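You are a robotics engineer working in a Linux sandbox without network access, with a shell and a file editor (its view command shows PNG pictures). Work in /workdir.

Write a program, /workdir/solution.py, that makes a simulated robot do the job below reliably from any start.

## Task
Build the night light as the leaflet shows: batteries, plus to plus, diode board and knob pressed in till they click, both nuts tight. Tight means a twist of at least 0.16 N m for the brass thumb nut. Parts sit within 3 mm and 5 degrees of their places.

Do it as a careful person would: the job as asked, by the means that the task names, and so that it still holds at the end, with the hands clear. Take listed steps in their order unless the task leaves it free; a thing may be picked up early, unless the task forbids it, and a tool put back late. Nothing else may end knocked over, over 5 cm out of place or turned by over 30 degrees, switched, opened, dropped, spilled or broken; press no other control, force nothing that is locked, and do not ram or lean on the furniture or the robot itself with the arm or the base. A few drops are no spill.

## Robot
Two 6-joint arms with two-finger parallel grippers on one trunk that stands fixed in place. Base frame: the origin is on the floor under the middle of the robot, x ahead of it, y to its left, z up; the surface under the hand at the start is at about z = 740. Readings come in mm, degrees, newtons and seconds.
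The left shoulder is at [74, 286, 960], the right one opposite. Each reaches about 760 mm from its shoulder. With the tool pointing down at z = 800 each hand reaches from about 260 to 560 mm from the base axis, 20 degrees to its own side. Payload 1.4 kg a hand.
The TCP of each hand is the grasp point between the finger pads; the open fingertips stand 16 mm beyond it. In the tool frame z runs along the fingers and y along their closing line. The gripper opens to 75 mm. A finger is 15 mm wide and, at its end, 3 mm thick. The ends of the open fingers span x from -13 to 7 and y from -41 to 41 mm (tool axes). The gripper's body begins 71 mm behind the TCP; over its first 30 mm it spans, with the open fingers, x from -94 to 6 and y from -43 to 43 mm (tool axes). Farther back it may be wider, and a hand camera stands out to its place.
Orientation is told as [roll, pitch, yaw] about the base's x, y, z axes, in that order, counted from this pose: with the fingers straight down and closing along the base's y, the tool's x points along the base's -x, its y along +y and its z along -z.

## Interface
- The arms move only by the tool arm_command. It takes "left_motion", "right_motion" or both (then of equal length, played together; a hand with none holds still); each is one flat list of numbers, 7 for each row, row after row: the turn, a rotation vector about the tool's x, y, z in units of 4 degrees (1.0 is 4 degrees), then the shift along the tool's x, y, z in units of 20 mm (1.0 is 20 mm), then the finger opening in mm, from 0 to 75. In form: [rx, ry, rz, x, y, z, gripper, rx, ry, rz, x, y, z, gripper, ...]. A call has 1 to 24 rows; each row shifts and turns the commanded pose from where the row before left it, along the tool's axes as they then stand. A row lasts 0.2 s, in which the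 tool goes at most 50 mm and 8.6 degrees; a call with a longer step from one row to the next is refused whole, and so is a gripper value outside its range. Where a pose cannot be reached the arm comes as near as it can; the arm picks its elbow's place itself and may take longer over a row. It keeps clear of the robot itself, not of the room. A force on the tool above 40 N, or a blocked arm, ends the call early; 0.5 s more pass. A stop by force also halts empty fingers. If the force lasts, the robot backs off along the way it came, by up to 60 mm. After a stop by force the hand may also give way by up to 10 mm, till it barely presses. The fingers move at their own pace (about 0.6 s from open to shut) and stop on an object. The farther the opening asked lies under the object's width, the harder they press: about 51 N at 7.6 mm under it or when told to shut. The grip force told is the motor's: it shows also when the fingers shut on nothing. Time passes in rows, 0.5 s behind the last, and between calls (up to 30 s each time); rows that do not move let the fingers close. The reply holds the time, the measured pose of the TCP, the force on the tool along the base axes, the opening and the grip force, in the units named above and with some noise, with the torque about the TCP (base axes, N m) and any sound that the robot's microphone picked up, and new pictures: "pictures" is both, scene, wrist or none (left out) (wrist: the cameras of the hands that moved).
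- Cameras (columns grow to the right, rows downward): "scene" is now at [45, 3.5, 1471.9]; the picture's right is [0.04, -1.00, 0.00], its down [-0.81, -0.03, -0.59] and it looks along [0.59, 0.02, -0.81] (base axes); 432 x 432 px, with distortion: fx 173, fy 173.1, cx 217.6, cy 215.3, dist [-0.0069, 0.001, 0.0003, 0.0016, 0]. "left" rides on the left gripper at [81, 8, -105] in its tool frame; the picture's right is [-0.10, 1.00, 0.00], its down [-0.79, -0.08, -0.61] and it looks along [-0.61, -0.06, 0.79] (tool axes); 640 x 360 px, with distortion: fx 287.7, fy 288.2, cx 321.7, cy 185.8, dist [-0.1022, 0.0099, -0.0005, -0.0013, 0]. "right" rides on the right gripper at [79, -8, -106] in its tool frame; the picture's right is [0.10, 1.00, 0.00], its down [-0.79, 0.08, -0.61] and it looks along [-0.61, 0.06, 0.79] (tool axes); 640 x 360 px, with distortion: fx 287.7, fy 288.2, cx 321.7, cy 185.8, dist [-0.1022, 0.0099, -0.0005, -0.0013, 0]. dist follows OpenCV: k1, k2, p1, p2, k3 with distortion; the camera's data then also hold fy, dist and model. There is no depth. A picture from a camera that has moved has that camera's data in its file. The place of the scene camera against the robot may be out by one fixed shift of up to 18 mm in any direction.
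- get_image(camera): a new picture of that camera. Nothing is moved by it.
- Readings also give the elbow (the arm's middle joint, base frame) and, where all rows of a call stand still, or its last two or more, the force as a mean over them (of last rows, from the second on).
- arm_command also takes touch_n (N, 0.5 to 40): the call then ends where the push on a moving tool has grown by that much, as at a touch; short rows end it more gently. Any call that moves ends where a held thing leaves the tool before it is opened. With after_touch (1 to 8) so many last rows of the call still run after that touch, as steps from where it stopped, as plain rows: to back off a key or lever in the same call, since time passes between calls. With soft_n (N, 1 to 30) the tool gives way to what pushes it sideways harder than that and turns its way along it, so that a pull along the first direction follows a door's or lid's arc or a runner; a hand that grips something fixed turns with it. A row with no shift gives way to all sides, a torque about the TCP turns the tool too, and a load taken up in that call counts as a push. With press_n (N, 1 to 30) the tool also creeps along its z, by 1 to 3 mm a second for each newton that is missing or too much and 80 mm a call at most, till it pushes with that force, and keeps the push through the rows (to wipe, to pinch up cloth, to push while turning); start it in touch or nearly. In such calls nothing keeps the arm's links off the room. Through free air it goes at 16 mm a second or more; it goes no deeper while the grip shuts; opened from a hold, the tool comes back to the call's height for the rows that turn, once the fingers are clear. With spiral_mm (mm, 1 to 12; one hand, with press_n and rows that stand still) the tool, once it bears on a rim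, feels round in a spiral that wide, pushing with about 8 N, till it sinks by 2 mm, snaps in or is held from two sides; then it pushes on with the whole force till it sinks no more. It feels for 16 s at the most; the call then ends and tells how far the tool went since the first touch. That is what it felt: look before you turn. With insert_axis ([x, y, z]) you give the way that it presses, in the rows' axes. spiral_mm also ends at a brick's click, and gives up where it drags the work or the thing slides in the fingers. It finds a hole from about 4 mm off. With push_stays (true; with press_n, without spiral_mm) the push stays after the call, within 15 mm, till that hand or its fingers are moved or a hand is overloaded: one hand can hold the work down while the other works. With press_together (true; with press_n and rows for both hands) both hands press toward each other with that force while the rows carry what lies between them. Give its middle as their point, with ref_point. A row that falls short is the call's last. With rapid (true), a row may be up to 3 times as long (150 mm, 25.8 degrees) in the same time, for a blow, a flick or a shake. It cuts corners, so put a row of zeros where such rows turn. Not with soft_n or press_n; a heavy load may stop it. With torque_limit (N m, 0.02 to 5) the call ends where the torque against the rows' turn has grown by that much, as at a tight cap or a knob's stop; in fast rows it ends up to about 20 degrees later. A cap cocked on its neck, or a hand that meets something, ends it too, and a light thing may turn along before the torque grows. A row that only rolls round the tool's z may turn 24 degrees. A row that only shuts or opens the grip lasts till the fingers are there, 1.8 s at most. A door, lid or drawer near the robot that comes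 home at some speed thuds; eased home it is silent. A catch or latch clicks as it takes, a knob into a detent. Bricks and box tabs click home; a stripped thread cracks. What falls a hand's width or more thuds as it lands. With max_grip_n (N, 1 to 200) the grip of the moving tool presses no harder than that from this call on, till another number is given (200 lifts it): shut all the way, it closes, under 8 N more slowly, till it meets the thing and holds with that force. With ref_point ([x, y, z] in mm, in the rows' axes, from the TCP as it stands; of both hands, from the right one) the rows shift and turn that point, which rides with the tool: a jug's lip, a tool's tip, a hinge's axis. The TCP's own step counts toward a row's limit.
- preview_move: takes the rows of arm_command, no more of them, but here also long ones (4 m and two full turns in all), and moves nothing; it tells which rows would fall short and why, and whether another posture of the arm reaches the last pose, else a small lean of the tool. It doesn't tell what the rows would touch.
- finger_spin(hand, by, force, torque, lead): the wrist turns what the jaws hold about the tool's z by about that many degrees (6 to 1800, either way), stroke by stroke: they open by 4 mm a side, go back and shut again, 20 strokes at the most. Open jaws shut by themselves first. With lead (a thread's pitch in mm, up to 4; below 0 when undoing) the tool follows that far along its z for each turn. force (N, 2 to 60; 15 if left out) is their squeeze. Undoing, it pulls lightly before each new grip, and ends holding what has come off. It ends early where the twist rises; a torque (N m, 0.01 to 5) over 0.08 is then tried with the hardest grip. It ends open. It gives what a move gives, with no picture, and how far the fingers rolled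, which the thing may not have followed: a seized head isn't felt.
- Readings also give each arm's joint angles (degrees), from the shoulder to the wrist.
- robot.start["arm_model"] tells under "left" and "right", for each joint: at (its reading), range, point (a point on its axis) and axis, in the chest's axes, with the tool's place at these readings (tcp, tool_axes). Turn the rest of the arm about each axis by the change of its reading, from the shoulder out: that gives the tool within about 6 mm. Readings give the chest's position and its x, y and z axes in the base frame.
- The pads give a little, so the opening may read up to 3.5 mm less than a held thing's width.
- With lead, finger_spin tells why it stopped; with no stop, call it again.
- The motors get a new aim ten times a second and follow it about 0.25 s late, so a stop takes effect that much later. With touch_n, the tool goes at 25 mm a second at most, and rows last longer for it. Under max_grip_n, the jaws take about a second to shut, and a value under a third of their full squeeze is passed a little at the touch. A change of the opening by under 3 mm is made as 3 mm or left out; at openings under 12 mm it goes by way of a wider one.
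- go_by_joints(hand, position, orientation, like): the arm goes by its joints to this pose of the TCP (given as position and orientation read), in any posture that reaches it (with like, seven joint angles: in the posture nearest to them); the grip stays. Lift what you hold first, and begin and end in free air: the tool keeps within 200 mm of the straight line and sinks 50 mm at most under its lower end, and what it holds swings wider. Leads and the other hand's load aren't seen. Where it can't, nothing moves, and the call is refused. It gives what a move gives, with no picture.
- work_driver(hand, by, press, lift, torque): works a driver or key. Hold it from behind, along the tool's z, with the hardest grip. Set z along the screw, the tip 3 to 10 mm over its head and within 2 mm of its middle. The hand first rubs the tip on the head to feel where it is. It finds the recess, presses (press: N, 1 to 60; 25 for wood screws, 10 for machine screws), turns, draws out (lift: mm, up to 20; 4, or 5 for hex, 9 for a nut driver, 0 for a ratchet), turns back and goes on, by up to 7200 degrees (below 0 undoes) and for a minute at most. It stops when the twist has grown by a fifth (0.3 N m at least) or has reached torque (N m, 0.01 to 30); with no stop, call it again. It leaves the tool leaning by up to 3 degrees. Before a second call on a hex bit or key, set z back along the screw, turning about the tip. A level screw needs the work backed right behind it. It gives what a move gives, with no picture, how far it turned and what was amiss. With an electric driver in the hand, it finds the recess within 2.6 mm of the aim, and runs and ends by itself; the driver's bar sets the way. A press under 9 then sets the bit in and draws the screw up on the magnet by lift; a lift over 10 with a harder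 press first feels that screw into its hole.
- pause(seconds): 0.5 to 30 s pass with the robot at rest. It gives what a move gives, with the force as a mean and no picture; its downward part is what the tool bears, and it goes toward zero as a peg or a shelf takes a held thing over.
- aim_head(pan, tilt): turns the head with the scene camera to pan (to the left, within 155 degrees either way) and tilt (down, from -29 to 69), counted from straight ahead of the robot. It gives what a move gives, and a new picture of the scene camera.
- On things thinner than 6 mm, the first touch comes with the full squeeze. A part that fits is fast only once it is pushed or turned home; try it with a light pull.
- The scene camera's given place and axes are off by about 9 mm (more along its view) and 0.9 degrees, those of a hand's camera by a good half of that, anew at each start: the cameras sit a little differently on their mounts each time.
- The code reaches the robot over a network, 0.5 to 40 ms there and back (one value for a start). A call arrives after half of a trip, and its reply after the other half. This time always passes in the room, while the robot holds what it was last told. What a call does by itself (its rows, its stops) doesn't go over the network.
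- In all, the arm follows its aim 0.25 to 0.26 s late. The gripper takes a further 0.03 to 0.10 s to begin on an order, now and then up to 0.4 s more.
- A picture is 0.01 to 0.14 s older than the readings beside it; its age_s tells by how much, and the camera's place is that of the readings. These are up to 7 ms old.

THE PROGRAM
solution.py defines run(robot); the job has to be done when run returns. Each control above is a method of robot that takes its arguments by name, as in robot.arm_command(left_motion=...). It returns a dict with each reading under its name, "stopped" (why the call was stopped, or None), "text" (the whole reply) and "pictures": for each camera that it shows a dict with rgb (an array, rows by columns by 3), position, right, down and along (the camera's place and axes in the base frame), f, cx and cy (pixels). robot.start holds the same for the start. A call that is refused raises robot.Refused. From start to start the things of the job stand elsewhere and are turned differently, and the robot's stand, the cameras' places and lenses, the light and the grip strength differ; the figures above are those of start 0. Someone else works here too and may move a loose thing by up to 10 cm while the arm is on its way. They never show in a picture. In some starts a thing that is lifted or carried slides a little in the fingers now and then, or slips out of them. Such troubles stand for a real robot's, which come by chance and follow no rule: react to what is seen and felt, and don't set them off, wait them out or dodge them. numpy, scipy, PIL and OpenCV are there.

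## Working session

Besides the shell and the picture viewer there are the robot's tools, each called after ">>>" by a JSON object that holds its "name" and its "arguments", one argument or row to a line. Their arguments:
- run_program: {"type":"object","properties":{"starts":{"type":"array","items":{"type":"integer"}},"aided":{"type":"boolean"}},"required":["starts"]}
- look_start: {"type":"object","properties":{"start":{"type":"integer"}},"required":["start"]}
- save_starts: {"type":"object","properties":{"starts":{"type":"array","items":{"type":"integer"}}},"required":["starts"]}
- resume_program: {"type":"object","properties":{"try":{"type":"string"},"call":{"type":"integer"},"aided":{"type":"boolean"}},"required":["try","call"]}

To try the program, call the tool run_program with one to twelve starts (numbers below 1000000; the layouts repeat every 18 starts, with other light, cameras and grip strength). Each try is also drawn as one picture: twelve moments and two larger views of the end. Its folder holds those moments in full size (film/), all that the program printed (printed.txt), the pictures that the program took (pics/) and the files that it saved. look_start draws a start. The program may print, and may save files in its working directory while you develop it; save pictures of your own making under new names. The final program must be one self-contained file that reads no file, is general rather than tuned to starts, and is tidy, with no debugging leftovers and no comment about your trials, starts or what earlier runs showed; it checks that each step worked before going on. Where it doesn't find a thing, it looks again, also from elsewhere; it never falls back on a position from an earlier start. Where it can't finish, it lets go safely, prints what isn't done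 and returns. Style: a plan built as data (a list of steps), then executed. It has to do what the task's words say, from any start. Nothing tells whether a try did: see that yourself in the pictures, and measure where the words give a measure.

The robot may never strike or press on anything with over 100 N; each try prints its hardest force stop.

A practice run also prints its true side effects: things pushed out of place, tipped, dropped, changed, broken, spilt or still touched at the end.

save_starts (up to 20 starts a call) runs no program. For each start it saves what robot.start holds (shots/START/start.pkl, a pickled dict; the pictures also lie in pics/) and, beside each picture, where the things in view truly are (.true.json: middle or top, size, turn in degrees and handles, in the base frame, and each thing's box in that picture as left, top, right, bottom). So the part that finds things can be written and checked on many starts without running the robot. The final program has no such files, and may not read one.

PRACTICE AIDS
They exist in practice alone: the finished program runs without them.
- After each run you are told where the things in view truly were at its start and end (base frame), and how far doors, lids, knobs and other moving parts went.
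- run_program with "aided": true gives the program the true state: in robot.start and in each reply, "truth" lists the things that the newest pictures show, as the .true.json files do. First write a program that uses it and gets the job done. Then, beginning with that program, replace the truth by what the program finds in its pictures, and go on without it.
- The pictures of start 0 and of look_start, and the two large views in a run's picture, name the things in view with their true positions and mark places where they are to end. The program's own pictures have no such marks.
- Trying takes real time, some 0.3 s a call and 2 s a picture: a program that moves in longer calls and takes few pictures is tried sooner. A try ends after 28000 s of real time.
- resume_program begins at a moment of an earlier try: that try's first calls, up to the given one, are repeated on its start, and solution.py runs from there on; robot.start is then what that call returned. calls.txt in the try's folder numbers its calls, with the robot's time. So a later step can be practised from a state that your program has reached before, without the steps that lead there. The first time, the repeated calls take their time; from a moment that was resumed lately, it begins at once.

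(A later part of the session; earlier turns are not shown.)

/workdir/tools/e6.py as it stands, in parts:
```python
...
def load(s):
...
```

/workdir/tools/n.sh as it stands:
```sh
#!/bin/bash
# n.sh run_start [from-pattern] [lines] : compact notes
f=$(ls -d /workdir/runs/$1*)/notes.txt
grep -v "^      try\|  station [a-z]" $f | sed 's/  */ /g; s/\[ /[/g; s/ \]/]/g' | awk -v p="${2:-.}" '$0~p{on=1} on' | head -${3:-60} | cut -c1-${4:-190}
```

>>> {"name": "run_program", "arguments": {
  "starts": [228,229,230,231,232,233,234,235,236,237,238,239]
}}

```text
start 228: the program ran to its end; ended at 1038 s after 663 calls; force stops 0; side effects: none; picture: runs/041_start228/film.png
truly, at the start (base frame, mm): night light base middle [349.0, 76.0, 769.0], turned 172.0 degrees; walnut frame middle [288.0, 472.0, 756.0], turned -68.0 degrees; white acrylic frame middle [503.0, 440.0, 761.0], turned -89.0 degrees; slotted top plate middle [413.0, 421.0, 761.0], turned -85.0 degrees; orange acrylic pane middle [423.0, -129.0, 775.0], turned -90.0 degrees; green acrylic pane middle [498.0, -257.0, 793.0], turned -90.0 degrees; blue acrylic pane middle [498.0, -129.0, 810.0], turned -90.0 degrees; diode board middle [303.0, -335.0, 750.0], turned -113.0 degrees; dimmer knob middle [387.0, -115.0, 753.0], turned 19.0 degrees; blue battery middle [353.0, -105.0, 753.0], turned -90.0 degrees; blue battery middle [297.0, -49.0, 751.0], turned 89.0 degrees; brass thumb nut middle [234.0, -216.0, 747.0], turned -68.0 degrees; pane parts board middle [403.0, -195.0, 750.0], turned -90.0 degrees; frame parts board middle [413.0, 421.0, 748.0], turned -85.0 degrees; night light leaflet middle [663.0, 45.0, 873.0], turned -87.0 degrees
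truly, at the end (base frame, mm): night light base middle [388.0, 101.0, 769.0], turned -119.0 degrees; walnut frame middle [387.0, 101.0, 763.0], turned 61.0 degrees; white acrylic frame middle [387.0, 101.0, 773.0], turned -119.0 degrees; slotted top plate middle [387.0, 101.0, 783.0], turned -119.0 degrees; orange acrylic pane middle [354.0, 74.0, 799.0], turned -119.0 degrees; green acrylic pane middle [368.0, 66.0, 817.0], turned -119.0 degrees; blue acrylic pane middle [381.0, 58.0, 834.0], turned -119.0 degrees; diode board middle [368.0, 66.0, 763.0], turned -119.0 degrees; dimmer knob middle [399.0, 122.0, 797.0], turned -72.0 degrees; brass thumb nut middle [438.0, 192.0, 795.0], turned -92.0 degrees; brass thumb nut middle [337.0, 10.0, 795.0], turned 141.0 degrees; frame parts board middle [413.0, 421.0, 748.0], turned -85.0 degrees; pane parts board middle [400.0, -194.0, 750.0], turned -91.0 degrees
The night light is built.

start 229: the program ran to its end; ended at 1187 s after 753 calls; force stops 0; side effects: none; picture: runs/041_start229/film.png
truly, at the start (base frame, mm): night light base middle [453.0, -36.0, 769.0], turned -66.0 degrees; walnut frame middle [423.0, 274.0, 761.0], turned -83.0 degrees; white acrylic frame middle [602.0, 296.0, 761.0], turned -83.0 degrees; slotted top plate middle [505.0, 364.0, 760.0], turned 88.0 degrees; orange acrylic pane middle [523.0, -279.0, 775.0], turned -90.0 degrees; green acrylic pane middle [598.0, -407.0, 793.0], turned -90.0 degrees; blue acrylic pane middle [598.0, -279.0, 810.0], turned -90.0 degrees; diode board middle [347.0, -395.0, 749.0], turned -116.0 degrees; dimmer knob middle [487.0, -311.0, 753.0], turned 95.0 degrees; blue battery middle [448.0, -223.0, 753.0],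 turned -141.0 degrees; blue battery middle [384.0, -287.0, 753.0], turned 163.0 degrees; brass thumb nut middle [475.0, -435.0, 753.0], turned -126.0 degrees; frame parts board middle [512.0, 285.0, 748.0], turned -83.0 degrees; pane parts board middle [503.0, -345.0, 750.0], turned -90.0 degrees
truly, at the end (base frame, mm): night light base middle [457.0, -35.0, 769.0], turned -65.0 degrees; walnut frame middle [457.0, -35.0, 763.0], turned -66.0 degrees; white acrylic frame middle [456.0, -36.0, 773.0], turned 114.0 degrees; slotted top plate middle [456.0, -35.0, 783.0], turned -65.0 degrees; orange acrylic pane middle [458.0, -78.0, 799.0], turned -65.0 degrees; green acrylic pane middle [473.0, -72.0, 817.0], turned -65.0 degrees; blue acrylic pane middle [487.0, -65.0, 834.0], turned -65.0 degrees; dimmer knob middle [447.0, -14.0, 797.0], turned 28.0 degrees; brass thumb nut middle [413.0, 59.0, 795.0], turned -136.0 degrees; brass thumb nut middle [500.0, -130.0, 795.0], turned -18.0 degrees; pane parts board middle [460.0, -339.0, 750.0], turned -93.0 degrees; frame parts board middle [512.0, 286.0, 748.0], turned -83.0 degrees
white frame: the white frame does not find its way into its place
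The night light is built.

start 230: the program ran to its end; ended at 1110 s after 689 calls; force stops 0; side effects: none; picture: runs/041_start230/film.png
truly, at the start (base frame, mm): night light base middle [417.0, 213.0, 769.0], turned -12.0 degrees; walnut frame middle [287.0, 554.0, 755.0], turned 90.0 degrees; white acrylic frame middle [497.0, 513.0, 761.0], turned 92.0 degrees; slotted top plate middle [400.0, 502.0, 761.0], turned -90.0 degrees; orange acrylic pane middle [423.0, -79.0, 775.0], turned -90.0 degrees; green acrylic pane middle [498.0, -207.0, 793.0], turned -90.0 degrees; blue acrylic pane middle [498.0, -79.0, 810.0], turned -90.0 degrees; diode board middle [264.0, -161.0, 750.0], turned 116.0 degrees; dimmer knob middle [388.0, -103.0, 753.0], turned -17.0 degrees; blue battery middle [382.0, -31.0, 753.0], turned -109.0 degrees; blue battery middle [307.0, 0.0, 747.0], turned -175.0 degrees; brass thumb nut middle [322.0, -302.0, 747.0], turned 10.0 degrees; brass thumb nut middle [390.0, -171.0, 753.0], turned -73.0 degrees; pane parts board middle [403.0, -145.0, 750.0], turned -90.0 degrees; frame parts board middle [400.0, 502.0, 748.0], turned -90.0 degrees; night light leaflet middle [703.0, 215.0, 873.0], turned -82.0 degrees
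truly, at the end (base frame, mm): night light base middle [350.0, 175.0, 769.0], turned -114.0 degrees; walnut frame middle [350.0, 174.0, 763.0], turned 66.0 degrees; white acrylic frame middle [350.0, 174.0, 773.0], turned -114.0 degrees; slotted top plate middle [350.0, 175.0, 783.0], turned -114.0 degrees; orange acrylic pane middle [319.0, 145.0, 799.0], turned -114.0 degrees; green acrylic pane middle [334.0, 138.0, 817.0], turned -114.0 degrees; blue acrylic pane middle [348.0, 132.0, 834.0], turned -114.0 degrees; diode board middle [334.0, 138.0, 763.0], turned -114.0 degrees; dimmer knob middle [360.0, 197.0, 797.0], turned -100.0 degrees; brass thumb nut middle [308.0, 79.0, 795.0], turned 81.0 degrees; brass thumb nut middle [392.0, 270.0, 795.0], turned -2.0 degrees; frame parts board middle [400.0, 502.0, 748.0], turned -90.0 degrees; pane parts board middle [403.0, -145.0, 750.0], turned -90.0 degrees
second battery, plus to plus: the left arm has stopped short: stopped in row 6 (left hand): the held thing left the tool; the commanded pose is now the measured one
The night light is built.

start 231: the program ran to its end; ended at 1208 s after 794 calls; force stops 0; side effects: none; picture: runs/041_start231/film.png
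truly, at the start (base frame, mm): night light base middle [413.0, 6.0, 769.0], turned 96.0 degrees; walnut frame middle [334.0, 362.0, 759.0], turned 103.0 degrees; white acrylic frame middle [592.0, 453.0, 753.0], turned 88.0 degrees; slotted top plate middle [486.0, 353.0, 761.0], turned 93.0 degrees; orange acrylic pane middle [473.0, -229.0, 775.0], turned -90.0 degrees; green acrylic pane middle [548.0, -357.0, 793.0], turned -90.0 degrees; blue acrylic pane middle [548.0, -229.0, 810.0], turned -90.0 degrees; diode board middle [321.0, -424.0, 750.0], turned 121.0 degrees; dimmer knob middle [400.0, -274.0, 753.0], turned 150.0 degrees; blue battery middle [442.0, -250.0, 753.0], turned -87.0 degrees; blue battery middle [353.0, -205.0, 753.0], turned -90.0 degrees; brass thumb nut middle [614.0, -408.0, 747.0], turned 148.0 degrees; brass thumb nut middle [441.0, -428.0, 753.0], turned 62.0 degrees; pane parts board middle [453.0, -295.0, 750.0], turned -90.0 degrees; frame parts board middle [465.0, 367.0, 748.0], turned -89.0 degrees
truly, at the end (base frame, mm): night light base middle [402.0, -2.0, 769.0], turned -61.0 degrees; walnut frame middle [402.0, -1.0, 763.0], turned -61.0 degrees; white acrylic frame middle [402.0, -2.0, 773.0], turned -61.0 degrees; slotted top plate middle [401.0, -2.0, 783.0], turned -61.0 degrees; orange acrylic pane middle [407.0, -45.0, 799.0], turned -61.0 degrees; green acrylic pane middle [421.0, -37.0, 817.0], turned -61.0 degrees; blue acrylic pane middle [435.0, -29.0, 834.0], turned -61.0 degrees; dimmer knob middle [390.0, 19.0, 797.0], turned 88.0 degrees; brass thumb nut middle [351.0, 89.0, 795.0], turned 161.0 degrees; brass thumb nut middle [453.0, -93.0, 795.0], turned 150.0 degrees; frame parts board middle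 [465.0, 367.0, 748.0], turned -89.0 degrees; pane parts board middle [453.0, -295.0, 750.0], turned -90.0 degrees
second battery, plus to plus: the right arm has stopped short: stopped in row 5 (right hand): the held thing left the tool; the commanded pose is now the measured one
The night light is built.

start 232: the program ran to its end; ended at 1079 s after 703 calls; force stops 0; side effects: none; picture: runs/041_start232/film.png
truly, at the start (base frame, mm): night light base middle [460.0, 33.0, 769.0], turned 6.0 degrees; walnut frame middle [367.0, 319.0, 753.0], turned 97.0 degrees; white acrylic frame middle [634.0, 453.0, 753.0], turned 101.0 degrees; slotted top plate middle [485.0, 453.0, 759.0], turned -78.0 degrees; orange acrylic pane middle [523.0, -179.0, 775.0], turned -90.0 degrees; green acrylic pane middle [598.0, -307.0, 793.0], turned -90.0 degrees; blue acrylic pane middle [598.0, -179.0, 810.0], turned -90.0 degrees; diode board middle [386.0, -384.0, 751.0], turned 83.0 degrees; dimmer knob middle [419.0, -207.0, 753.0], turned 120.0 degrees; blue battery middle [453.0, -115.0, 753.0], turned -93.0 degrees; blue battery middle [389.0, -126.0, 753.0], turned -156.0 degrees; brass thumb nut middle [377.0, -284.0, 753.0], turned -58.0 degrees; brass thumb nut middle [462.0, -395.0, 747.0], turned 86.0 degrees; pane parts board middle [503.0, -245.0, 750.0], turned -90.0 degrees
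truly, at the end (base frame, mm): night light base middle [374.0, 50.0, 769.0], turned -90.0 degrees; walnut frame middle [373.0, 50.0, 763.0], turned 90.0 degrees; white acrylic frame middle [374.0, 50.0, 773.0], turned 90.0 degrees; slotted top plate middle [373.0, 49.0, 783.0], turned -90.0 degrees; orange acrylic pane middle [357.0, 9.0, 799.0], turned -90.0 degrees; green acrylic pane middle [373.0, 9.0, 817.0], turned -90.0 degrees; blue acrylic pane middle [389.0, 9.0, 834.0], turned -90.0 degrees; dimmer knob middle [374.0, 74.0, 797.0], turned 30.0 degrees; brass thumb nut middle [373.0, -54.0, 795.0], turned -6.0 degrees; brass thumb nut middle [374.0, 154.0, 795.0], turned -29.0 degrees; frame parts board middle [500.0, 398.0, 748.0], turned -87.0 degrees; pane parts board middle [462.0, -241.0, 750.0], turned -94.0 degrees
The night light is built.

start 233: the program ran to its end; ended at 1600 s after 863 calls; force stops 0; side effects: none; picture: runs/041_start233/film.png
truly, at the start (base frame, mm): night light base middle [366.0, -11.0, 769.0], turned 167.0 degrees; walnut frame middle [306.0, 451.0, 755.0], turned -86.0 degrees; white acrylic frame middle [503.0, 332.0, 761.0], turned -97.0 degrees; slotted top plate middle [414.0, 343.0, 761.0], turned -97.0 degrees; orange acrylic pane middle [432.0, -261.0, 775.0], turned -87.0 degrees; green acrylic pane middle [514.0, -385.0, 793.0], turned -87.0 degrees; blue acrylic pane middle [507.0, -257.0, 810.0], turned -87.0 degrees; diode board middle [329.0, -362.0, 751.0], turned 81.0 degrees; dimmer knob middle [336.0, -151.0, 747.0], turned -100.0 degrees; blue battery middle [399.0, -223.0, 753.0], turned 101.0 degrees; blue battery middle [269.0, -157.0, 747.0], turned -148.0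 degrees; brass thumb nut middle [233.0, -311.0, 747.0], turned 168.0 degrees; brass thumb nut middle [244.0, -435.0, 747.0], turned 56.0 degrees; pane parts board middle [416.0, -328.0, 750.0], turned -87.0 degrees; frame parts board middle [414.0, 343.0, 748.0], turned -97.0 degrees
truly, at the end (base frame, mm): night light base middle [370.0, -25.0, 769.0], turned 119.0 degrees; walnut frame middle [369.0, -25.0, 763.0], turned 120.0 degrees; white acrylic frame middle [369.0, -25.0, 773.0], turned -60.0 degrees; slotted top plate middle [369.0, -25.0, 783.0], turned 120.0 degrees; orange acrylic pane middle [432.0, -261.0, 775.0], turned -87.0 degrees; green acrylic pane middle [514.0, -385.0, 793.0], turned -87.0 degrees; blue acrylic pane middle [507.0, -257.0, 810.0], turned -87.0 degrees; dimmer knob middle [336.0, -151.0, 747.0], turned -100.0 degrees; brass thumb nut middle [318.0, 65.0, 795.0], turned -100.0 degrees; brass thumb nut middle [244.0, -435.0, 747.0], turned 56.0 degrees; frame parts board middle [414.0, 343.0, 748.0], turned -97.0 degrees; pane parts board middle [416.0, -328.0, 750.0], turned -87.0 degrees
first nut: the right arm has stopped short: stopped in row 6 (right hand): the held thing left the tool; the commanded pose is now the measured one
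first nut: the nut does not get tight
first nut: the nut does not get tight
first nut: the nut does not get tight
first nut: the nut does not get tight
first nut: the nut does not get tight
first nut: the nut does not get tight
first nut: the nut does not get tight
first nut: the nut does not get tight
Not done: first nut; second nut; knob; orange pane; green pane; blue pane

start 234: the program ran to its end; ended at 1307 s after 844 calls; force stops 0; side effects: none; picture: runs/041_start234/film.png
truly, at the start (base frame, mm): night light base middle [466.0, 14.0, 769.0], turned 51.0 degrees; walnut frame middle [386.0, 297.0, 761.0], turned 121.0 degrees; white acrylic frame middle [588.0, 418.0, 754.0], turned 116.0 degrees; slotted top plate middle [487.0, 338.0, 761.0], turned -76.0 degrees; orange acrylic pane middle [523.0, -229.0, 775.0], turned -90.0 degrees; green acrylic pane middle [598.0, -357.0, 793.0], turned -90.0 degrees; blue acrylic pane middle [598.0, -229.0, 810.0], turned -90.0 degrees; diode board middle [339.0, -364.0, 745.0], turned -78.0 degrees; dimmer knob middle [375.0, -150.0, 747.0], turned -57.0 degrees; blue battery middle [439.0, -167.0, 753.0], turned 103.0 degrees; blue battery middle [456.0, -270.0, 753.0], turned 18.0 degrees; brass thumb nut middle [449.0, -429.0, 753.0], turned -174.0 degrees; pane parts board middle [503.0, -295.0, 750.0], turned -90.0 degrees; frame parts board middle [487.0, 338.0, 748.0], turned -76.0 degrees
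truly, at the end (base frame, mm): night light base middle [370.0, 33.0, 769.0], turned -87.0 degrees; walnut frame middle [369.0, 33.0, 763.0], turned 93.0 degrees; white acrylic frame middle [369.0, 33.0, 773.0], turned 93.0 degrees; slotted top plate middle [369.0, 33.0, 783.0], turned -87.0 degrees; orange acrylic pane middle [356.0, -8.0, 799.0], turned -87.0 degrees; green acrylic pane middle [372.0, -7.0, 817.0], turned -87.0 degrees; blue acrylic pane middle [388.0, -6.0, 834.0], turned -87.0 degrees; dimmer knob middle [368.0, 57.0, 797.0], turned -50.0 degrees; brass thumb nut middle [364.0, 137.0, 795.0], turned 63.0 degrees; brass thumb nut middle [376.0, -71.0, 795.0], turned 176.0 degrees; frame parts board middle [486.0, 338.0, 748.0], turned -76.0 degrees; pane parts board middle [464.0, -291.0, 750.0], turned -92.0 degrees
first nut: the nut does not find its way into its place
The night light is built.

start 235: the program ran to its end; ended at 1106 s after 722 calls; force stops 0; side effects: none; picture: runs/041_start235/film.png
truly, at the start (base frame, mm): night light base middle [386.0, 109.0, 769.0], turned 157.0 degrees; walnut frame middle [364.0, 348.0, 759.0], turned 107.0 degrees; white acrylic frame middle [553.0, 425.0, 761.0], turned -87.0 degrees; slotted top plate middle [463.0, 421.0, 761.0], turned -87.0 degrees; orange acrylic pane middle [473.0, -129.0, 775.0], turned -90.0 degrees; green acrylic pane middle [548.0, -257.0, 793.0], turned -90.0 degrees; blue acrylic pane middle [548.0, -129.0, 810.0], turned -90.0 degrees; diode board middle [304.0, -331.0, 749.0], turned 52.0 degrees; dimmer knob middle [313.0, -119.0, 750.0], turned 128.0 degrees; blue battery middle [399.0, -176.0, 753.0], turned 81.0 degrees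; blue battery middle [319.0, -160.0, 752.0], turned 176.0 degrees; brass thumb nut middle [440.0, -238.0, 753.0], turned 67.0 degrees; brass thumb nut middle [430.0, -345.0, 747.0], turned -12.0 degrees; frame parts board middle [463.0, 421.0, 748.0], turned -87.0 degrees; pane parts board middle [453.0, -195.0, 750.0], turned -90.0 degrees
truly, at the end (base frame, mm): night light base middle [324.0, 102.0, 769.0], turned -89.0 degrees; walnut frame middle [324.0, 101.0, 763.0], turned 91.0 degrees; white acrylic frame middle [324.0, 101.0, 773.0], turned -89.0 degrees; slotted top plate middle [323.0, 101.0, 783.0], turned -89.0 degrees; orange acrylic pane middle [308.0, 61.0, 799.0], turned -89.0 degrees; green acrylic pane middle [324.0, 61.0, 817.0], turned -89.0 degrees; blue acrylic pane middle [340.0, 61.0, 834.0], turned -90.0 degrees; dimmer knob middle [324.0, 126.0, 797.0], turned 45.0 degrees; brass thumb nut middle [323.0, 206.0, 795.0], turned 50.0 degrees; brass thumb nut middle [325.0, -2.0, 795.0], turned 45.0 degrees; frame parts board middle [463.0, 421.0, 748.0], turned -87.0 degrees; pane parts board middle [449.0, -196.0, 750.0], turned -89.0 degrees
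second nut: the nut does not sit in the hand as it should
knob: the knob is not where it was
The night light is built.

start 236: the program ran to its end; ended at 940 s after 388 calls; force stops 0; side effects: none; picture: runs/041_start236/film.png
truly, at the start (base frame, mm): night light base middle [347.0, 91.0, 769.0], turned -137.0 degrees; walnut frame middle [213.0, 494.0, 755.0], turned -83.0 degrees; white acrylic frame middle [435.0, 442.0, 758.0], turned -72.0 degrees; slotted top plate middle [327.0, 400.0, 761.0], turned -89.0 degrees; orange acrylic pane middle [373.0, -179.0, 775.0], turned -90.0 degrees; green acrylic pane middle [448.0, -307.0, 793.0], turned -90.0 degrees; blue acrylic pane middle [448.0, -179.0, 810.0], turned -90.0 degrees; diode board middle [217.0, -297.0, 750.0], turned -7.0 degrees; dimmer knob middle [218.0, -151.0, 751.0], turned -57.0 degrees; blue battery middle [244.0, -203.0, 753.0], turned 160.0 degrees; blue battery middle [273.0, -70.0, 747.0], turned 2.0 degrees; brass thumb nut middle [514.0, -279.0, 747.0], turned 73.0 degrees; brass thumb nut middle [331.0, -281.0, 753.0], turned -62.0 degrees; pane parts board middle [353.0, -245.0, 750.0], turned -90.0 degrees; frame parts board middle [327.0, 400.0, 748.0], turned -89.0 degrees; night light leaflet middle [659.0, 34.0, 873.0], turned -92.0 degrees
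truly, at the end (base frame, mm): night light base middle [348.0, 49.0, 769.0], turned 120.0 degrees; walnut frame middle [213.0, 494.0, 755.0], turned -83.0 degrees; white acrylic frame middle [435.0, 442.0, 758.0], turned -72.0 degrees; slotted top plate middle [327.0, 400.0, 761.0], turned -89.0 degrees; orange acrylic pane middle [373.0, -179.0, 775.0], turned -90.0 degrees; green acrylic pane middle [448.0, -307.0, 793.0], turned -90.0 degrees; blue acrylic pane middle [448.0, -179.0, 810.0], turned -90.0 degrees; diode board middle [217.0, -297.0, 750.0], turned -7.0 degrees; dimmer knob middle [218.0, -151.0, 751.0], turned -57.0 degrees; blue battery middle [369.0, -10.0, 769.0], turned 120.0 degrees; brass thumb nut middle [514.0, -279.0, 747.0], turned 73.0 degrees; brass thumb nut middle [331.0, -281.0, 753.0], turned -62.0 degrees; frame parts board middle [327.0, 400.0, 748.0], turned -89.0 degrees; pane parts board middle [353.0, -245.0, 750.0], turned -90.0 degrees
second battery, plus to plus: the left arm has stopped short: stopped in row 7 (left hand): the held thing left the tool; the commanded pose is now the measured one
second battery, plus to plus: the battery is nowhere to be seen
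Not done: second battery, plus to plus; diode board; walnut frame; white frame; top plate; first nut; second nut; knob; orange pane; green pane; blue pane

start 237: the program ran to its end; ended at 1174 s after 773 calls; force stops 0; side effects: none; picture: runs/041_start237/film.png
truly, at the start (base frame, mm): night light base middle [482.0, 1.0, 769.0], turned -159.0 degrees; walnut frame middle [397.0, 324.0, 755.0], turned -99.0 degrees; white acrylic frame middle [614.0, 367.0, 756.0], turned 79.0 degrees; slotted top plate middle [516.0, 347.0, 761.0], turned -95.0 degrees; orange acrylic pane middle [523.0, -229.0, 775.0], turned -90.0 degrees; green acrylic pane middle [598.0, -357.0, 793.0], turned -90.0 degrees; blue acrylic pane middle [598.0, -229.0, 810.0], turned -90.0 degrees; diode board middle [450.0, -340.0, 751.0], turned 142.0 degrees; dimmer knob middle [444.0, -244.0, 753.0], turned -93.0 degrees; blue battery middle [442.0, -162.0, 753.0], turned 62.0 degrees; blue battery middle [403.0, -205.0, 753.0], turned -90.0 degrees; brass thumb nut middle [372.0, -448.0, 747.0], turned -57.0 degrees; brass thumb nut middle [340.0, -349.0, 747.0], turned -166.0 degrees; pane parts board middle [503.0, -295.0, 750.0], turned -90.0 degrees; frame parts board middle [516.0, 347.0, 748.0], turned -95.0 degrees
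truly, at the end (base frame, mm): night light base middle [378.0, 2.0, 769.0], turned 90.0 degrees; walnut frame middle [377.0, 2.0, 763.0], turned 90.0 degrees; white acrylic frame middle [377.0, 2.0, 773.0], turned 90.0 degrees; slotted top plate middle [377.0, 2.0, 783.0], turned 90.0 degrees; orange acrylic pane middle [393.0, 42.0, 799.0], turned 90.0 degrees; green acrylic pane middle [377.0, 42.0, 817.0], turned 90.0 degrees; blue acrylic pane middle [361.0, 42.0, 834.0], turned 90.0 degrees; dimmer knob middle [378.0, -22.0, 797.0], turned -2.0 degrees; brass thumb nut middle [377.0, 106.0, 795.0], turned 174.0 degrees; brass thumb nut middle [378.0, -102.0, 795.0], turned -61.0 degrees; frame parts board middle [514.0, 347.0, 748.0], turned -95.0 degrees; pane parts board middle [461.0, -290.0, 750.0], turned -93.0 degrees
The night light is built.

start 238: the program ran to its end; ended at 1231 s after 783 calls; force stops 0; side effects: none; picture: runs/041_start238/film.png
truly, at the start (base frame, mm): night light base middle [412.0, 143.0, 769.0], turned 155.0 degrees; walnut frame middle [326.0, 485.0, 760.0], turned -93.0 degrees; white acrylic frame middle [550.0, 528.0, 755.0], turned -84.0 degrees; slotted top plate middle [433.0, 468.0, 761.0], turned -93.0 degrees; orange acrylic pane middle [458.0, -134.0, 775.0], turned -84.0 degrees; green acrylic pane middle [547.0, -253.0, 793.0], turned -84.0 degrees; blue acrylic pane middle [533.0, -126.0, 810.0], turned -84.0 degrees; diode board middle [353.0, -315.0, 751.0], turned 92.0 degrees; dimmer knob middle [331.0, -175.0, 753.0], turned -175.0 degrees; blue battery middle [419.0, -190.0, 753.0], turned 91.0 degrees; blue battery middle [337.0, -123.0, 753.0], turned -84.0 degrees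; brass thumb nut middle [357.0, -225.0, 753.0], turned -141.0 degrees; brass thumb nut middle [414.0, -263.0, 753.0], turned -62.0 degrees; pane parts board middle [446.0, -202.0, 750.0], turned -84.0 degrees; frame parts board middle [433.0, 468.0, 748.0], turned -93.0 degrees; night light leaflet middle [753.0, 93.0, 873.0], turned -87.0 degrees
truly, at the end (base frame, mm): night light base middle [328.0, 76.0, 769.0], turned 89.0 degrees; walnut frame middle [328.0, 76.0, 763.0], turned 89.0 degrees; white acrylic frame middle [328.0, 76.0, 773.0], turned 89.0 degrees; slotted top plate middle [328.0, 75.0, 783.0], turned 89.0 degrees; orange acrylic pane middle [345.0, 115.0, 799.0], turned 89.0 degrees; blue acrylic pane middle [313.0, 116.0, 834.0], turned 89.0 degrees; dimmer knob middle [328.0, 52.0, 797.0], turned -86.0 degrees; brass thumb nut middle [326.0, -28.0, 795.0], turned -15.0 degrees; brass thumb nut middle [330.0, 180.0, 795.0], turned 115.0 degrees; frame parts board middle [433.0, 468.0, 748.0], turned -93.0 degrees; pane parts board middle [446.0, -202.0, 750.0], turned -84.0 degrees
first battery, plus to plus: the battery is not where it was
diode board: the right arm has stopped short: stopped in row 5 (right hand): the held thing left the tool; the commanded pose is now the measured one
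The night light is built.

start 239: the program ran to its end; ended at 1054 s after 688 calls; force stops 0; side effects: none; picture: runs/041_start239/film.png
truly, at the start (base frame, mm): night light base middle [419.0, 187.0, 769.0], turned -60.0 degrees; walnut frame middle [294.0, 470.0, 761.0], turned -89.0 degrees; white acrylic frame middle [522.0, 517.0, 750.0], turned -115.0 degrees; slotted top plate middle [394.0, 527.0, 759.0], turned 94.0 degrees; orange acrylic pane middle [423.0, -79.0, 775.0], turned -90.0 degrees; green acrylic pane middle [498.0, -207.0, 793.0], turned -90.0 degrees; blue acrylic pane middle [498.0, -79.0, 810.0], turned -90.0 degrees; diode board middle [282.0, -300.0, 748.0], turned -26.0 degrees; dimmer knob middle [377.0, -13.0, 753.0], turned 64.0 degrees; blue battery middle [305.0, -110.0, 753.0], turned 176.0 degrees; blue battery middle [294.0, -20.0, 753.0], turned -85.0 degrees; brass thumb nut middle [378.0, -302.0, 747.0], turned -90.0 degrees; brass thumb nut middle [237.0, -168.0, 747.0], turned 46.0 degrees; pane parts board middle [403.0, -145.0, 750.0], turned -90.0 degrees; frame parts board middle [384.0, 472.0, 748.0], turned -89.0 degrees; night light leaflet middle [674.0, 116.0, 873.0], turned -95.0 degrees
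truly, at the end (base frame, mm): night light base middle [299.0, 150.0, 769.0], turned -91.0 degrees; walnut frame middle [299.0, 150.0, 763.0], turned 89.0 degrees; white acrylic frame middle [299.0, 151.0, 773.0], turned 89.0 degrees; slotted top plate middle [299.0, 150.0, 783.0], turned -91.0 degrees; orange acrylic pane middle [282.0, 110.0, 799.0], turned -92.0 degrees; green acrylic pane middle [298.0, 110.0, 817.0], turned -91.0 degrees; blue acrylic pane middle [314.0, 110.0, 834.0], turned -92.0 degrees; diode board middle [298.0, 110.0, 763.0], turned 89.0 degrees; dimmer knob middle [300.0, 174.0, 797.0], turned -27.0 degrees; brass thumb nut middle [302.0, 254.0, 795.0], turned -14.0 degrees; brass thumb nut middle [297.0, 46.0, 795.0], turned -142.0 degrees; frame parts board middle [384.0, 472.0, 748.0], turned -89.0 degrees; pane parts board middle [403.0, -145.0, 750.0], turned -90.0 degrees
The night light is built.
```

```bash
cd /workdir && grep -n "^==\|TROUBLE" runs/041_start233/notes.txt | cut -c1-200 && tools/n.sh 041_start233 "== first nut try 0" 150 190
```

```text
1:== first battery, plus to plus try 0 call 0 t 0
172:== second battery, plus to plus try 0 call 95 t 192
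214:== diode board try 0 call 125 t 231
258:== walnut frame try 0 call 161 t 281
293:== white frame try 0 call 185 t 325
336:== top plate try 0 call 218 t 371
379:== first nut try 0 call 260 t 430
394:TROUBLE call 272: the right arm has stopped short: stopped in row 6 (right hand): the held thing left the tool; the commanded pose is now the measured one
395:== first nut try 1 call 272 t 451
497:TROUBLE call 441: the nut does not get tight
498:== first nut try 2 call 441 t 727
518:TROUBLE call 494: the nut does not get tight
519:== first nut try 3 call 494 t 826
593:TROUBLE call 580: the nut does not get tight
594:== first nut try 4 call 580 t 1023
610:TROUBLE call 628: the nut does not get tight
611:== first nut try 5 call 628 t 1116
627:TROUBLE call 676: the nut does not get tight
628:== first nut try 6 call 676 t 1209
698:TROUBLE call 762: the nut does not get tight
699:== first nut try 7 call 762 t 1404
715:TROUBLE call 810: the nut does not get tight
716:== first nut try 8 call 810 t 1497
732:TROUBLE call 858: the nut does not get tight
== first nut try 0 call 260 t 430
 station 249 [367.95 -25.38 743.12 -0.15 0.02 119.78] 5.5 14.5
 nut: right cost 2.0 final True gap 8.0 tool [0.39 -1.45 18.8 -0. -0. -75.] goal [316.23 64.95 787.47 -0.15 0.02 119.78]
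 [265r] nut True 0.97/72/0.3 slip 0 
 [266r] nut True 0.97/74/0.7 slip 0 
 steer 0 miss 2.24 [0. 0. 0. -0.47 -0.25 0.]
 grasp err [0.03 -0.78 0.81 0.52 0.2 -0.13]
 [270r] nut True 1.00/39/0.5 slip 0 
 in hand [0.42 -0.01 -0.99 -0.17 -0.02 -0.] 22.4 [0.2, 0.2, -2.1]
TROUBLE call 272: the right arm has stopped short: stopped in row 6 (right hand): the held thing left the tool; the commanded pose is now the measured one
== first nut try 1 call 272 t 451
 found nut True [233.64 -271.47 739.87 -0.05 -0.04 -0.] [288. 8.]
 station 249 [368.11 -25. 743. 0. 0. -60.] 9.1 15.5
 nut: right cost 2.6 final True gap 8.0 tool [0.39 1.45 18.8 0. -0. 75.] goal [316.26 64.98 787.48 0.06 -0.14 -120.22]
 [284r] nut True 1.00/75/1.8 slip 0 
 [285r] nut True 1.00/76/1.0 slip 0 
 steer 0 miss 1.10 [0. 0. 0. 0.25 0. 0.]
 grasp err [-0.29 -0.23 0.04 0.03 -0.01 -0.11]
 [289r] nut True 1.00/40/0.9 slip 0 
 in hand [0.56 -0.08 0.11 -0.04 0.1 -0.] 22.4 [1.1, -0.7, -3.0]
 [291r] base True 1.00/300/1.4 slip 0 
 [291r] nut True 1.00/40/0.9 slip 0 
 [294r] base True 0.99/297/0.8 slip 0 
 [294r] nut True 1.00/41/0.8 slip 1 
 steer 5 miss 0.07 [0. 0.61 0. 0.01 0.01 0.]
 [300r] base True 0.98/302/0.7 slip 0 
 [300r] nut True 1.00/41/0.7 slip 0 
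 steer 0 miss 0.48 [0. 0.62 0. 0.08 0.09 0.01]
 hover [1.35 -1.69 12.02] 4.570906672339902 [59. 42. 85. 54. 89. -108.] [-0.1 0.32 -0.48 0.07 -0.03 -0.02]
 sunk [0.13 0.55 5.53] -1.9153208420519832 [-0.8, -2.2, 1.2]
 [302r] base True 0.98/298/0.4 slip 0 
 [302r] nut True 0.93/39/1.5 slip 0 
 landed [0. 0.] [-0.24 0.05 5.82] -1.625735853540732 
 [303r] base True 1.00/221/0.7 slip 0 
 [303r] nut True 1.00/41/0.7 slip 0 
 turned [0.99 0.15 -1.61] 220.0 
 pull 0.6660176938194127
 [307r] base True 0.94/286/1.7 slip 0 
 level [3.68 -7.87 -5.41]
 stroke 217 h 6.5 False [0.32 -1.53 22.48] [2.0, 2.1, 3.1] [-0.04, -0.08, 0.04] 22.3 52.1 []
 [314r] base True 0.93/287/1.2 slip 0 
 level [4.88 -6.17 -4.78]
 level [3.09 -2.76 -5.33]
 stroke 217 h 5.9 False [0.85 -0.47 18.45] [1.1, 2.5, 2.5] [-0.04, -0.02, 0.06] 22.5 51.7 []
 [322r] base True 0.94/294/0.6 slip 0 
 level [6.51 -4.79 -3.99]
 level [3.93 -2.35 -4.43]
 stroke 217 h 5.3 False [2.34 -0.1 18.39] [0.9, 2.7, 0.8] [0.02, -0.05, 0.08] 22.5 52.2 []
 [330r] base True 0.93/291/0.9 slip 0 
 level [6.07 -6.62 -3.44]
 level [3.27 -2.64 -3.78]
 stroke 217 h 4.7 False [1.21 -0.11 18.27] [1.9, 3.3, 2.0] [-0.01, -0.09, 0.06] 22.7 51.9 []
 [338r] base True 0.93/295/0.8 slip 0 
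 level [7.4 -8.3 -2.72]
 stroke 217 h 4.1 False [-0.34 -0.87 20.32] [1.1, 1.2, 3.7] [-0.01, -0.11, 0.09] 22.7 52.1 []
 [345r] base True 0.93/292/0.7 slip 0 
 level [6.12 -5.95 -2.44]
 level [4.11 -3.9 -2.73]
 stroke 217 h 3.5 False [2.81 0.21 18.53] [0.8, 2.7, 2.8] [-0.05, -0.02, 0.04] 22.5 51.7 []
 [353r] base True 0.94/289/1.1 slip 0 
 level [4.44 -5.97 -2.26]
 stroke 217 h 2.9 False [1.88 -0.32 18.52] [0.4, 3.7, 2.1] [0.0, -0.13, 0.02] 22.7 51.9 []
 [360r] base True 0.92/289/0.7 slip 0 
 level [7.52 -6.92 -1.74]
 level [4.2 -3.42 -2.26]
 stroke 217 h 2.3 False [1.87 -0.48 18.22] [1.3, 2.5, 2.1] [-0.01, -0.04, 0.03] 22.5 52.1 []
 [368r] base True 0.92/286/0.4 slip 0 
 level [7.22 -7.27 -1.69]
 level [5.21 -5.44 -2.02]
 stroke 216 h 1.7 False [2.61 -0.5 18.23] [0.8, 2.0, 2.9] [0.03, -0.14, 0.07] 22.5 51.9 []
 [376r] base True 0.91/289/0.5 slip 0 
 level [7.9 -8.16 -1.7]
 level [4.47 -4.31 -2.34]
 stroke 217 h 1.1 False [-0.72 -1.24 19.96] [2.1, 1.6, 2.2] [-0.03, -0.04, 0.06] 22.4 52.3 []
 [384r] base True 0.93/290/1.0 slip 0 
 level [4.21 -4.22 -2.4]
 stroke 219 h 0.5 False [1.4 -0.94 17.96] [1.0, 2.7, 2.7] [-0.02, -0.08, 0.08] 22.7 52.1 []
 [391r] base True 0.91/287/0.8 slip 0 
 level [7.46 -7.71 -1.76]
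 level [3.93 -4.17 -2.39]
 stroke 217 h -0.1 False [-0.38 -2.29 19.54] [1.5, 2.5, 3.7] [-0.04, -0.07, 0.04] 22.4 51.6 []
 [399r] base True 0.94/287/0.7 slip 0 
 level [4.05 -5.75 -2.37]
 stroke 217 h -0.7 False [1.12 -1. 20.11] [1.1, 2.7, 2.4] [-0.06, -0.02, 0.08] 22.4 52.3 []
 [406r] base True 0.91/289/0.8 slip 0 
 level [7.57 -7.67 -1.71]
 stroke 217 h -1.3 False [-0.28 -1.13 18.52] [1.2, 1.8, 3.0] [-0.04, -0.04, 0.03] 22.7 51.9 []
 [413r] base True 0.93/290/0.5 slip 0 
 level [4.62 -4.86 -2.23]
 stroke 217 h -1.9 False [1.33 -0.56 18.07] [0.7, 1.9, 2.1] [0.03, -0.09, 0.0] 22.5 52.0 []
 [420r] base True 0.91/286/0.3 slip 0 
 level [7.27 -7.65 -1.59]
 level [5.58 -5.16 -2.29]
 stroke 216 h -2.5 False [3.06 -0.05 18.34] [2.0, 2.4, 2.2] [-0.03, -0.06, 0.04] 22.5 52.2 []
 [428r] base True 0.91/290/0.7 slip 0 
 level [8.12 -8.01 -1.73]
 level [6.77 -3.66 -2.2]
 stroke 216 h -3.1 False [2.76 0.33 18.35] [1.0, 2.5, 3.1] [0.03, -0.02, 0.07] 22.8 52.5 []
 [436r] base True 0.91/289/0.6 slip 0 
 level [8.62 -8.5 -1.62]
 level [5.52 -5.66 -2.18]
 stroke 216 h -3.7 False [-0.17 -1.11 20.81] [1.8, 1.9, 2.5] [-0.03, -0.01, 0.05] 22.5 51.6 []
TROUBLE call 441: the nut does not get tight
== first nut try 2 call 441 t 727
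 [447l] base True 0.98/332/2.1 slip 0 
 [451l] base True 0.97/319/1.2 slip 0 
 stroke 219 h -0.0 False [-1.83 0.58 22.23] [1.4, -1.6, -0.8] [0.06, 0.02, 0.02] 22.5 51.9 []
 [457l] base True 0.97/324/1.7 slip 0 
 level [0.48 -0.68 3.16]
 stroke 218 h -0.6 False [-0.28 1.54 21.] [3.0, -3.3, -1.5] [0.05, 0.0, 0.04] 22.4 51.8 []
 [464l] base True 0.97/323/1.2 slip 0 
 level [-0.81 -0.91 3.15]
 stroke 218 h -1.2 False [0.55 1.32 21.07] [2.3, -1.7, -1.0] [0.06, -0.01, 0.01] 22.5 52.2 []
 [471l] base True 0.97/320/1.0 slip 0 
 level [1.13 -2.51 3.45]
 stroke 219 h -1.8 False [-0.19 0.57 21.33] [1.4, -3.2, -0.8] [0.05, -0.01, 0.04] 22.5 51.7 []
 [478l] base True 0.96/321/0.9 slip 0 
 level [-0.3 -2.04 3.27]
 stroke 217 h -2.4 False [-0.69 1.53 21.72] [2.3, -2.5, -1.0] [0.02, 0.0, 0.04] 22.5 52.2 []
 [485l] base True 0.97/332/0.9 slip 0 
 stroke 218 h -3.0 False [-1.53 -0.14 24.2] [0.2, 0.3, 0.0] [0.04, -0.01, 0.06] 22.7 52.3 []
 [491l] base True 0.97/323/0.8 slip 0 
 stroke 219 h -3.6 False [-1.19 0.22 24.41] [1.7, -0.6, 0.2] [0.03, 0.06, 0.08] 22.5 52.3 []
TROUBLE call 494: the nut does not get tight
== first nut try 3 call 494 t 826
 [499l] hand ['1.00/5.9', '1.00/5.9', '0.53/4.2', '1.00/5.7', '0.96/5.5']
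 [501l] hand ['0.97/3.4', '0.97/3.4', '0.97/3.3', '0.96/3.5', '0.99/2.8']
 [518r] hand ['0.89/5.1', '0.89/5.2', '0.65/4.3', '0.88/5.1', '0.87/5.0']
 [520r] hand ['0.82/2.7', '0.82/2.7', '0.82/2.6', '0.84/2.6', '0.84/2.3']
 found base True [369.51 -25.16 743.02 0.01 -0.01 119.85] [3122. 65.]
 found pane board True [416.95 -327.75 739.99 -0.05 -0.01 -86.81] [1592. 79.]
 found frame board True [414.74 342.09 740.01 0.05 -0.01 83.34] [1446. 11.]
 found orange pane True [433.63 -260.87 745.66 0.03 -0.19 -86.9] [324. 26.]
 found green pane True [515.51 -384.47 746.02 -0.44 0.22 -86.99] [390. 43.]
 found blue pane True [508.58 -256.87 746.06 -0.22 -0.36 -86.92] [539. 56.]
 found nut True [244.99 -436.48 740.1 -1.32 -0.62 0.04] [257. 3.]
 found knob True [336.89 -150.84 740.01 0. -0.01 -0.01] [436. 0.]
 found frame board True [414.8 342.17 740.01 0.05 -0.01 83.34] [1446. 11.]
 [537l] base True 0.98/330/0.9 slip 0 
 [541l] base True 0.97/319/0.7 slip 0 
 stroke 219 h 0.0 False [-1.58 1.54 20.53] [-0.5, -2.4, 0.4] [0.0, 0.0, 0.05] 22.4 51.9 []
 [547l] base True 0.97/325/1.7 slip 0 
 stroke 219 h -0.6 False [0.79 0.74 19.61] [0.8, -1.9, 0.3] [0.03, -0.04, 0.02] 22.5 51.4 []
 [553l] base True 0.97/326/1.0 slip 0 
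 stroke 219 h -1.2 False [-1.31 0.06 21.31] [1.5, -0.9, 0.9] [-0.03, 0.03, 0.07] 22.4 52.1 []
 [559l] base True 0.97/320/0.8 slip 0 
 stroke 219 h -1.8 False [-0.97 1.08 21.24] [1.4, -1.1, 1.1] [0.01, -0.01, 0.04] 22.5 51.5 []
 [565l] base True 0.96/326/1.5 slip 0 
 stroke 219 h -2.4 False [-1.08 0.45 20.37] [1.9, -2.9, -0.1] [0.02, -0.02, 0.03] 22.3 51.6 []
 [571l] base True 0.97/334/0.7 slip 0 
```

View /workdir/runs/041_start236/film.png

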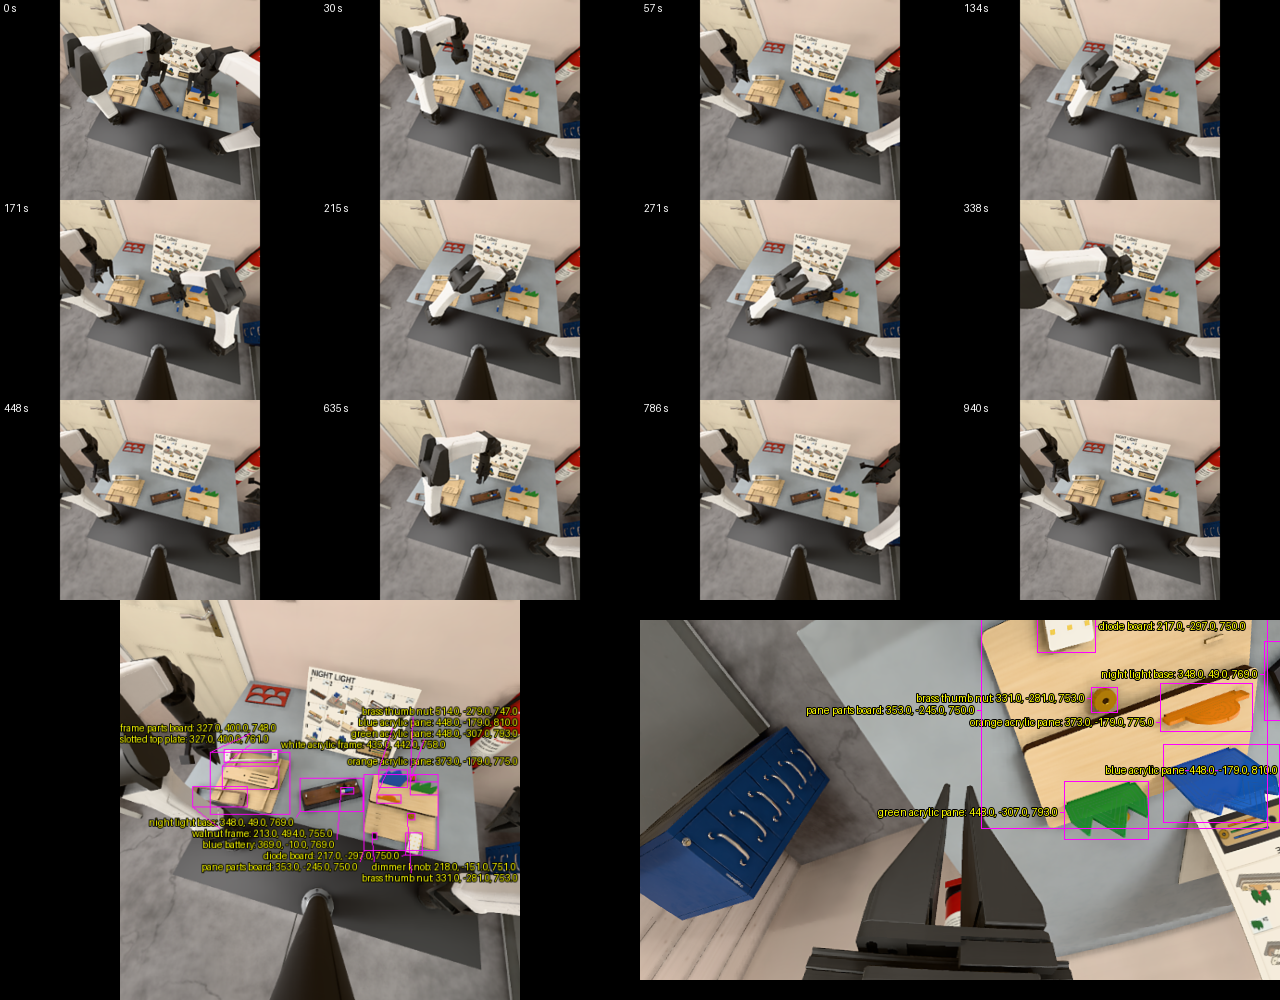

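```bash
cd /workdir && grep -n -i -A8 "^NUT\|def nut" src/m3_parts.py | head -40; cat tools/pics.py; grep -n -i "crack\|heard" runs/041_start233/notes.txt | head; python3 - <<'E'
import pickle,re
L=pickle.load(open('/workdir/runs/041_start233/log.pkl','rb'))
for i,(n,kw,r) in enumerate(L):
    if isinstance(r,str): continue
    for l in r['text'].split('\n'):
        if 'heard' in l: print(i,l[:150])
E
```

```text
141:NUT = round_kind("nut", 11.55, 3.7, 13.4, BRASS)
142-KNOB = round_kind("knob", 9.65, -0.6, 13.1, DARK)
143-SUN = [(27 * np.cos(a * RAD), 32 + 27 * np.sin(a * RAD)) for a in range(0, 91, 10)]
144-ORANGE_PANE = pane_kind("orange pane", AMBER, [(46, 18), (46, 31)] + SUN)
145-GREEN_PANE = pane_kind("green pane", LEAF, [(46, 18), (46, 46.5), (33, 78), (21, 52), (0, 94)])
146-BLUE_PANE = pane_kind("blue pane", AZURE, [(46, 18), (46, 82), (32, 104), (22, 94), (0, 128)])
147-PANES = [ORANGE_PANE, GREEN_PANE, BLUE_PANE]
148-PANE_BOARD = Kind("pane board",
149-                  [mark(polygon([(-135, -8), (-135, -122)], 4), 6, WALNUT), mark(polygon([(-127, -130), (127, -130)], 4), 6, WALNUT),
# pics.py run cols scale crop(x0,y0,x1,y1|-) idx...   montage of logged pictures by call index
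from core import *
R=Replay(glob.glob('/workdir/runs/'+sys.argv[1]+'*')[0]); cols=int(sys.argv[2]); sc=float(sys.argv[3]); crop=[0,0,640,360] if sys.argv[4]=='-' else [int(x) for x in sys.argv[4].split(',')]
have=[i for i,l in enumerate(R.log) if not isinstance(l[2],str) and l[2]['pictures']]; out=[]
for a in sys.argv[5:]:
    idx=[i for i in have if int(a.split(':')[0])<=i<=int(a.split(':')[1])] if ':' in a else [min(have,key=lambda i:abs(i-int(a)))]
    for i in idx:
        for k,p in R.get(i)['pictures'].items():
            o=cv2.resize(p['rgb'][crop[1]:crop[3],crop[0]:crop[2]],None,fx=sc,fy=sc,interpolation=cv2.INTER_CUBIC if sc>1 else cv2.INTER_AREA)
            o=(255*(o/255.)**.8).astype(np.uint8); cv2.putText(o,f'{i}{k[0]}',(2,12),0,.45,(255,0,0),1); out.append(o)
save('/workdir/view/a.png',grid(out,cols))
168:    press 17 [-3.0, -0.2, 18.5] [ 396.33 -100.4   780.61] ['heard: snap']
210:    press 12 [0.1, -0.7, 12.4] [398.31 -56.5  782.03] ['heard: snap']
255:    press 17 [-3.4, -1.9, 17.2] [346.44  10.31 774.21] ['heard: snap']
91 heard: snap
121 heard: snap
157 heard: snap
```

```bash
cd /workdir/tools && python3 pics.py 041_start233 4 1.3 200,100,460,340 266 270 285 289 294 302 303 307 314 345 399 447 && grep -n -A8 "^def round_kind" ../src/m3_parts.py
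```

```text
114:def round_kind(name, radius, bottom, top, colour):
115-    shapes = [prism(circle(radius, step=1.0), bottom, top, colour), rod((0, 0, bottom + 1), (0, 0, top - 1), radius + 0.1, colour)]
116-    return Kind(name, shapes, [box((-radius, radius), (-radius, radius), (0, 14))], spins=2)
117-
118-
119-def pane_kind(name, colour, half_outline):
120-    """A pane stands in its x-z plane; the outline runs up its +x side from the shoulder."""
121-    corners = [(0, 0), (39, 0), (39, 18), *half_outline]
122-    faces = turned(rx(90), prism(polygon(corners + [(-x, z) for x, z in corners[-2::-1]]), -2, 2, colour))
```

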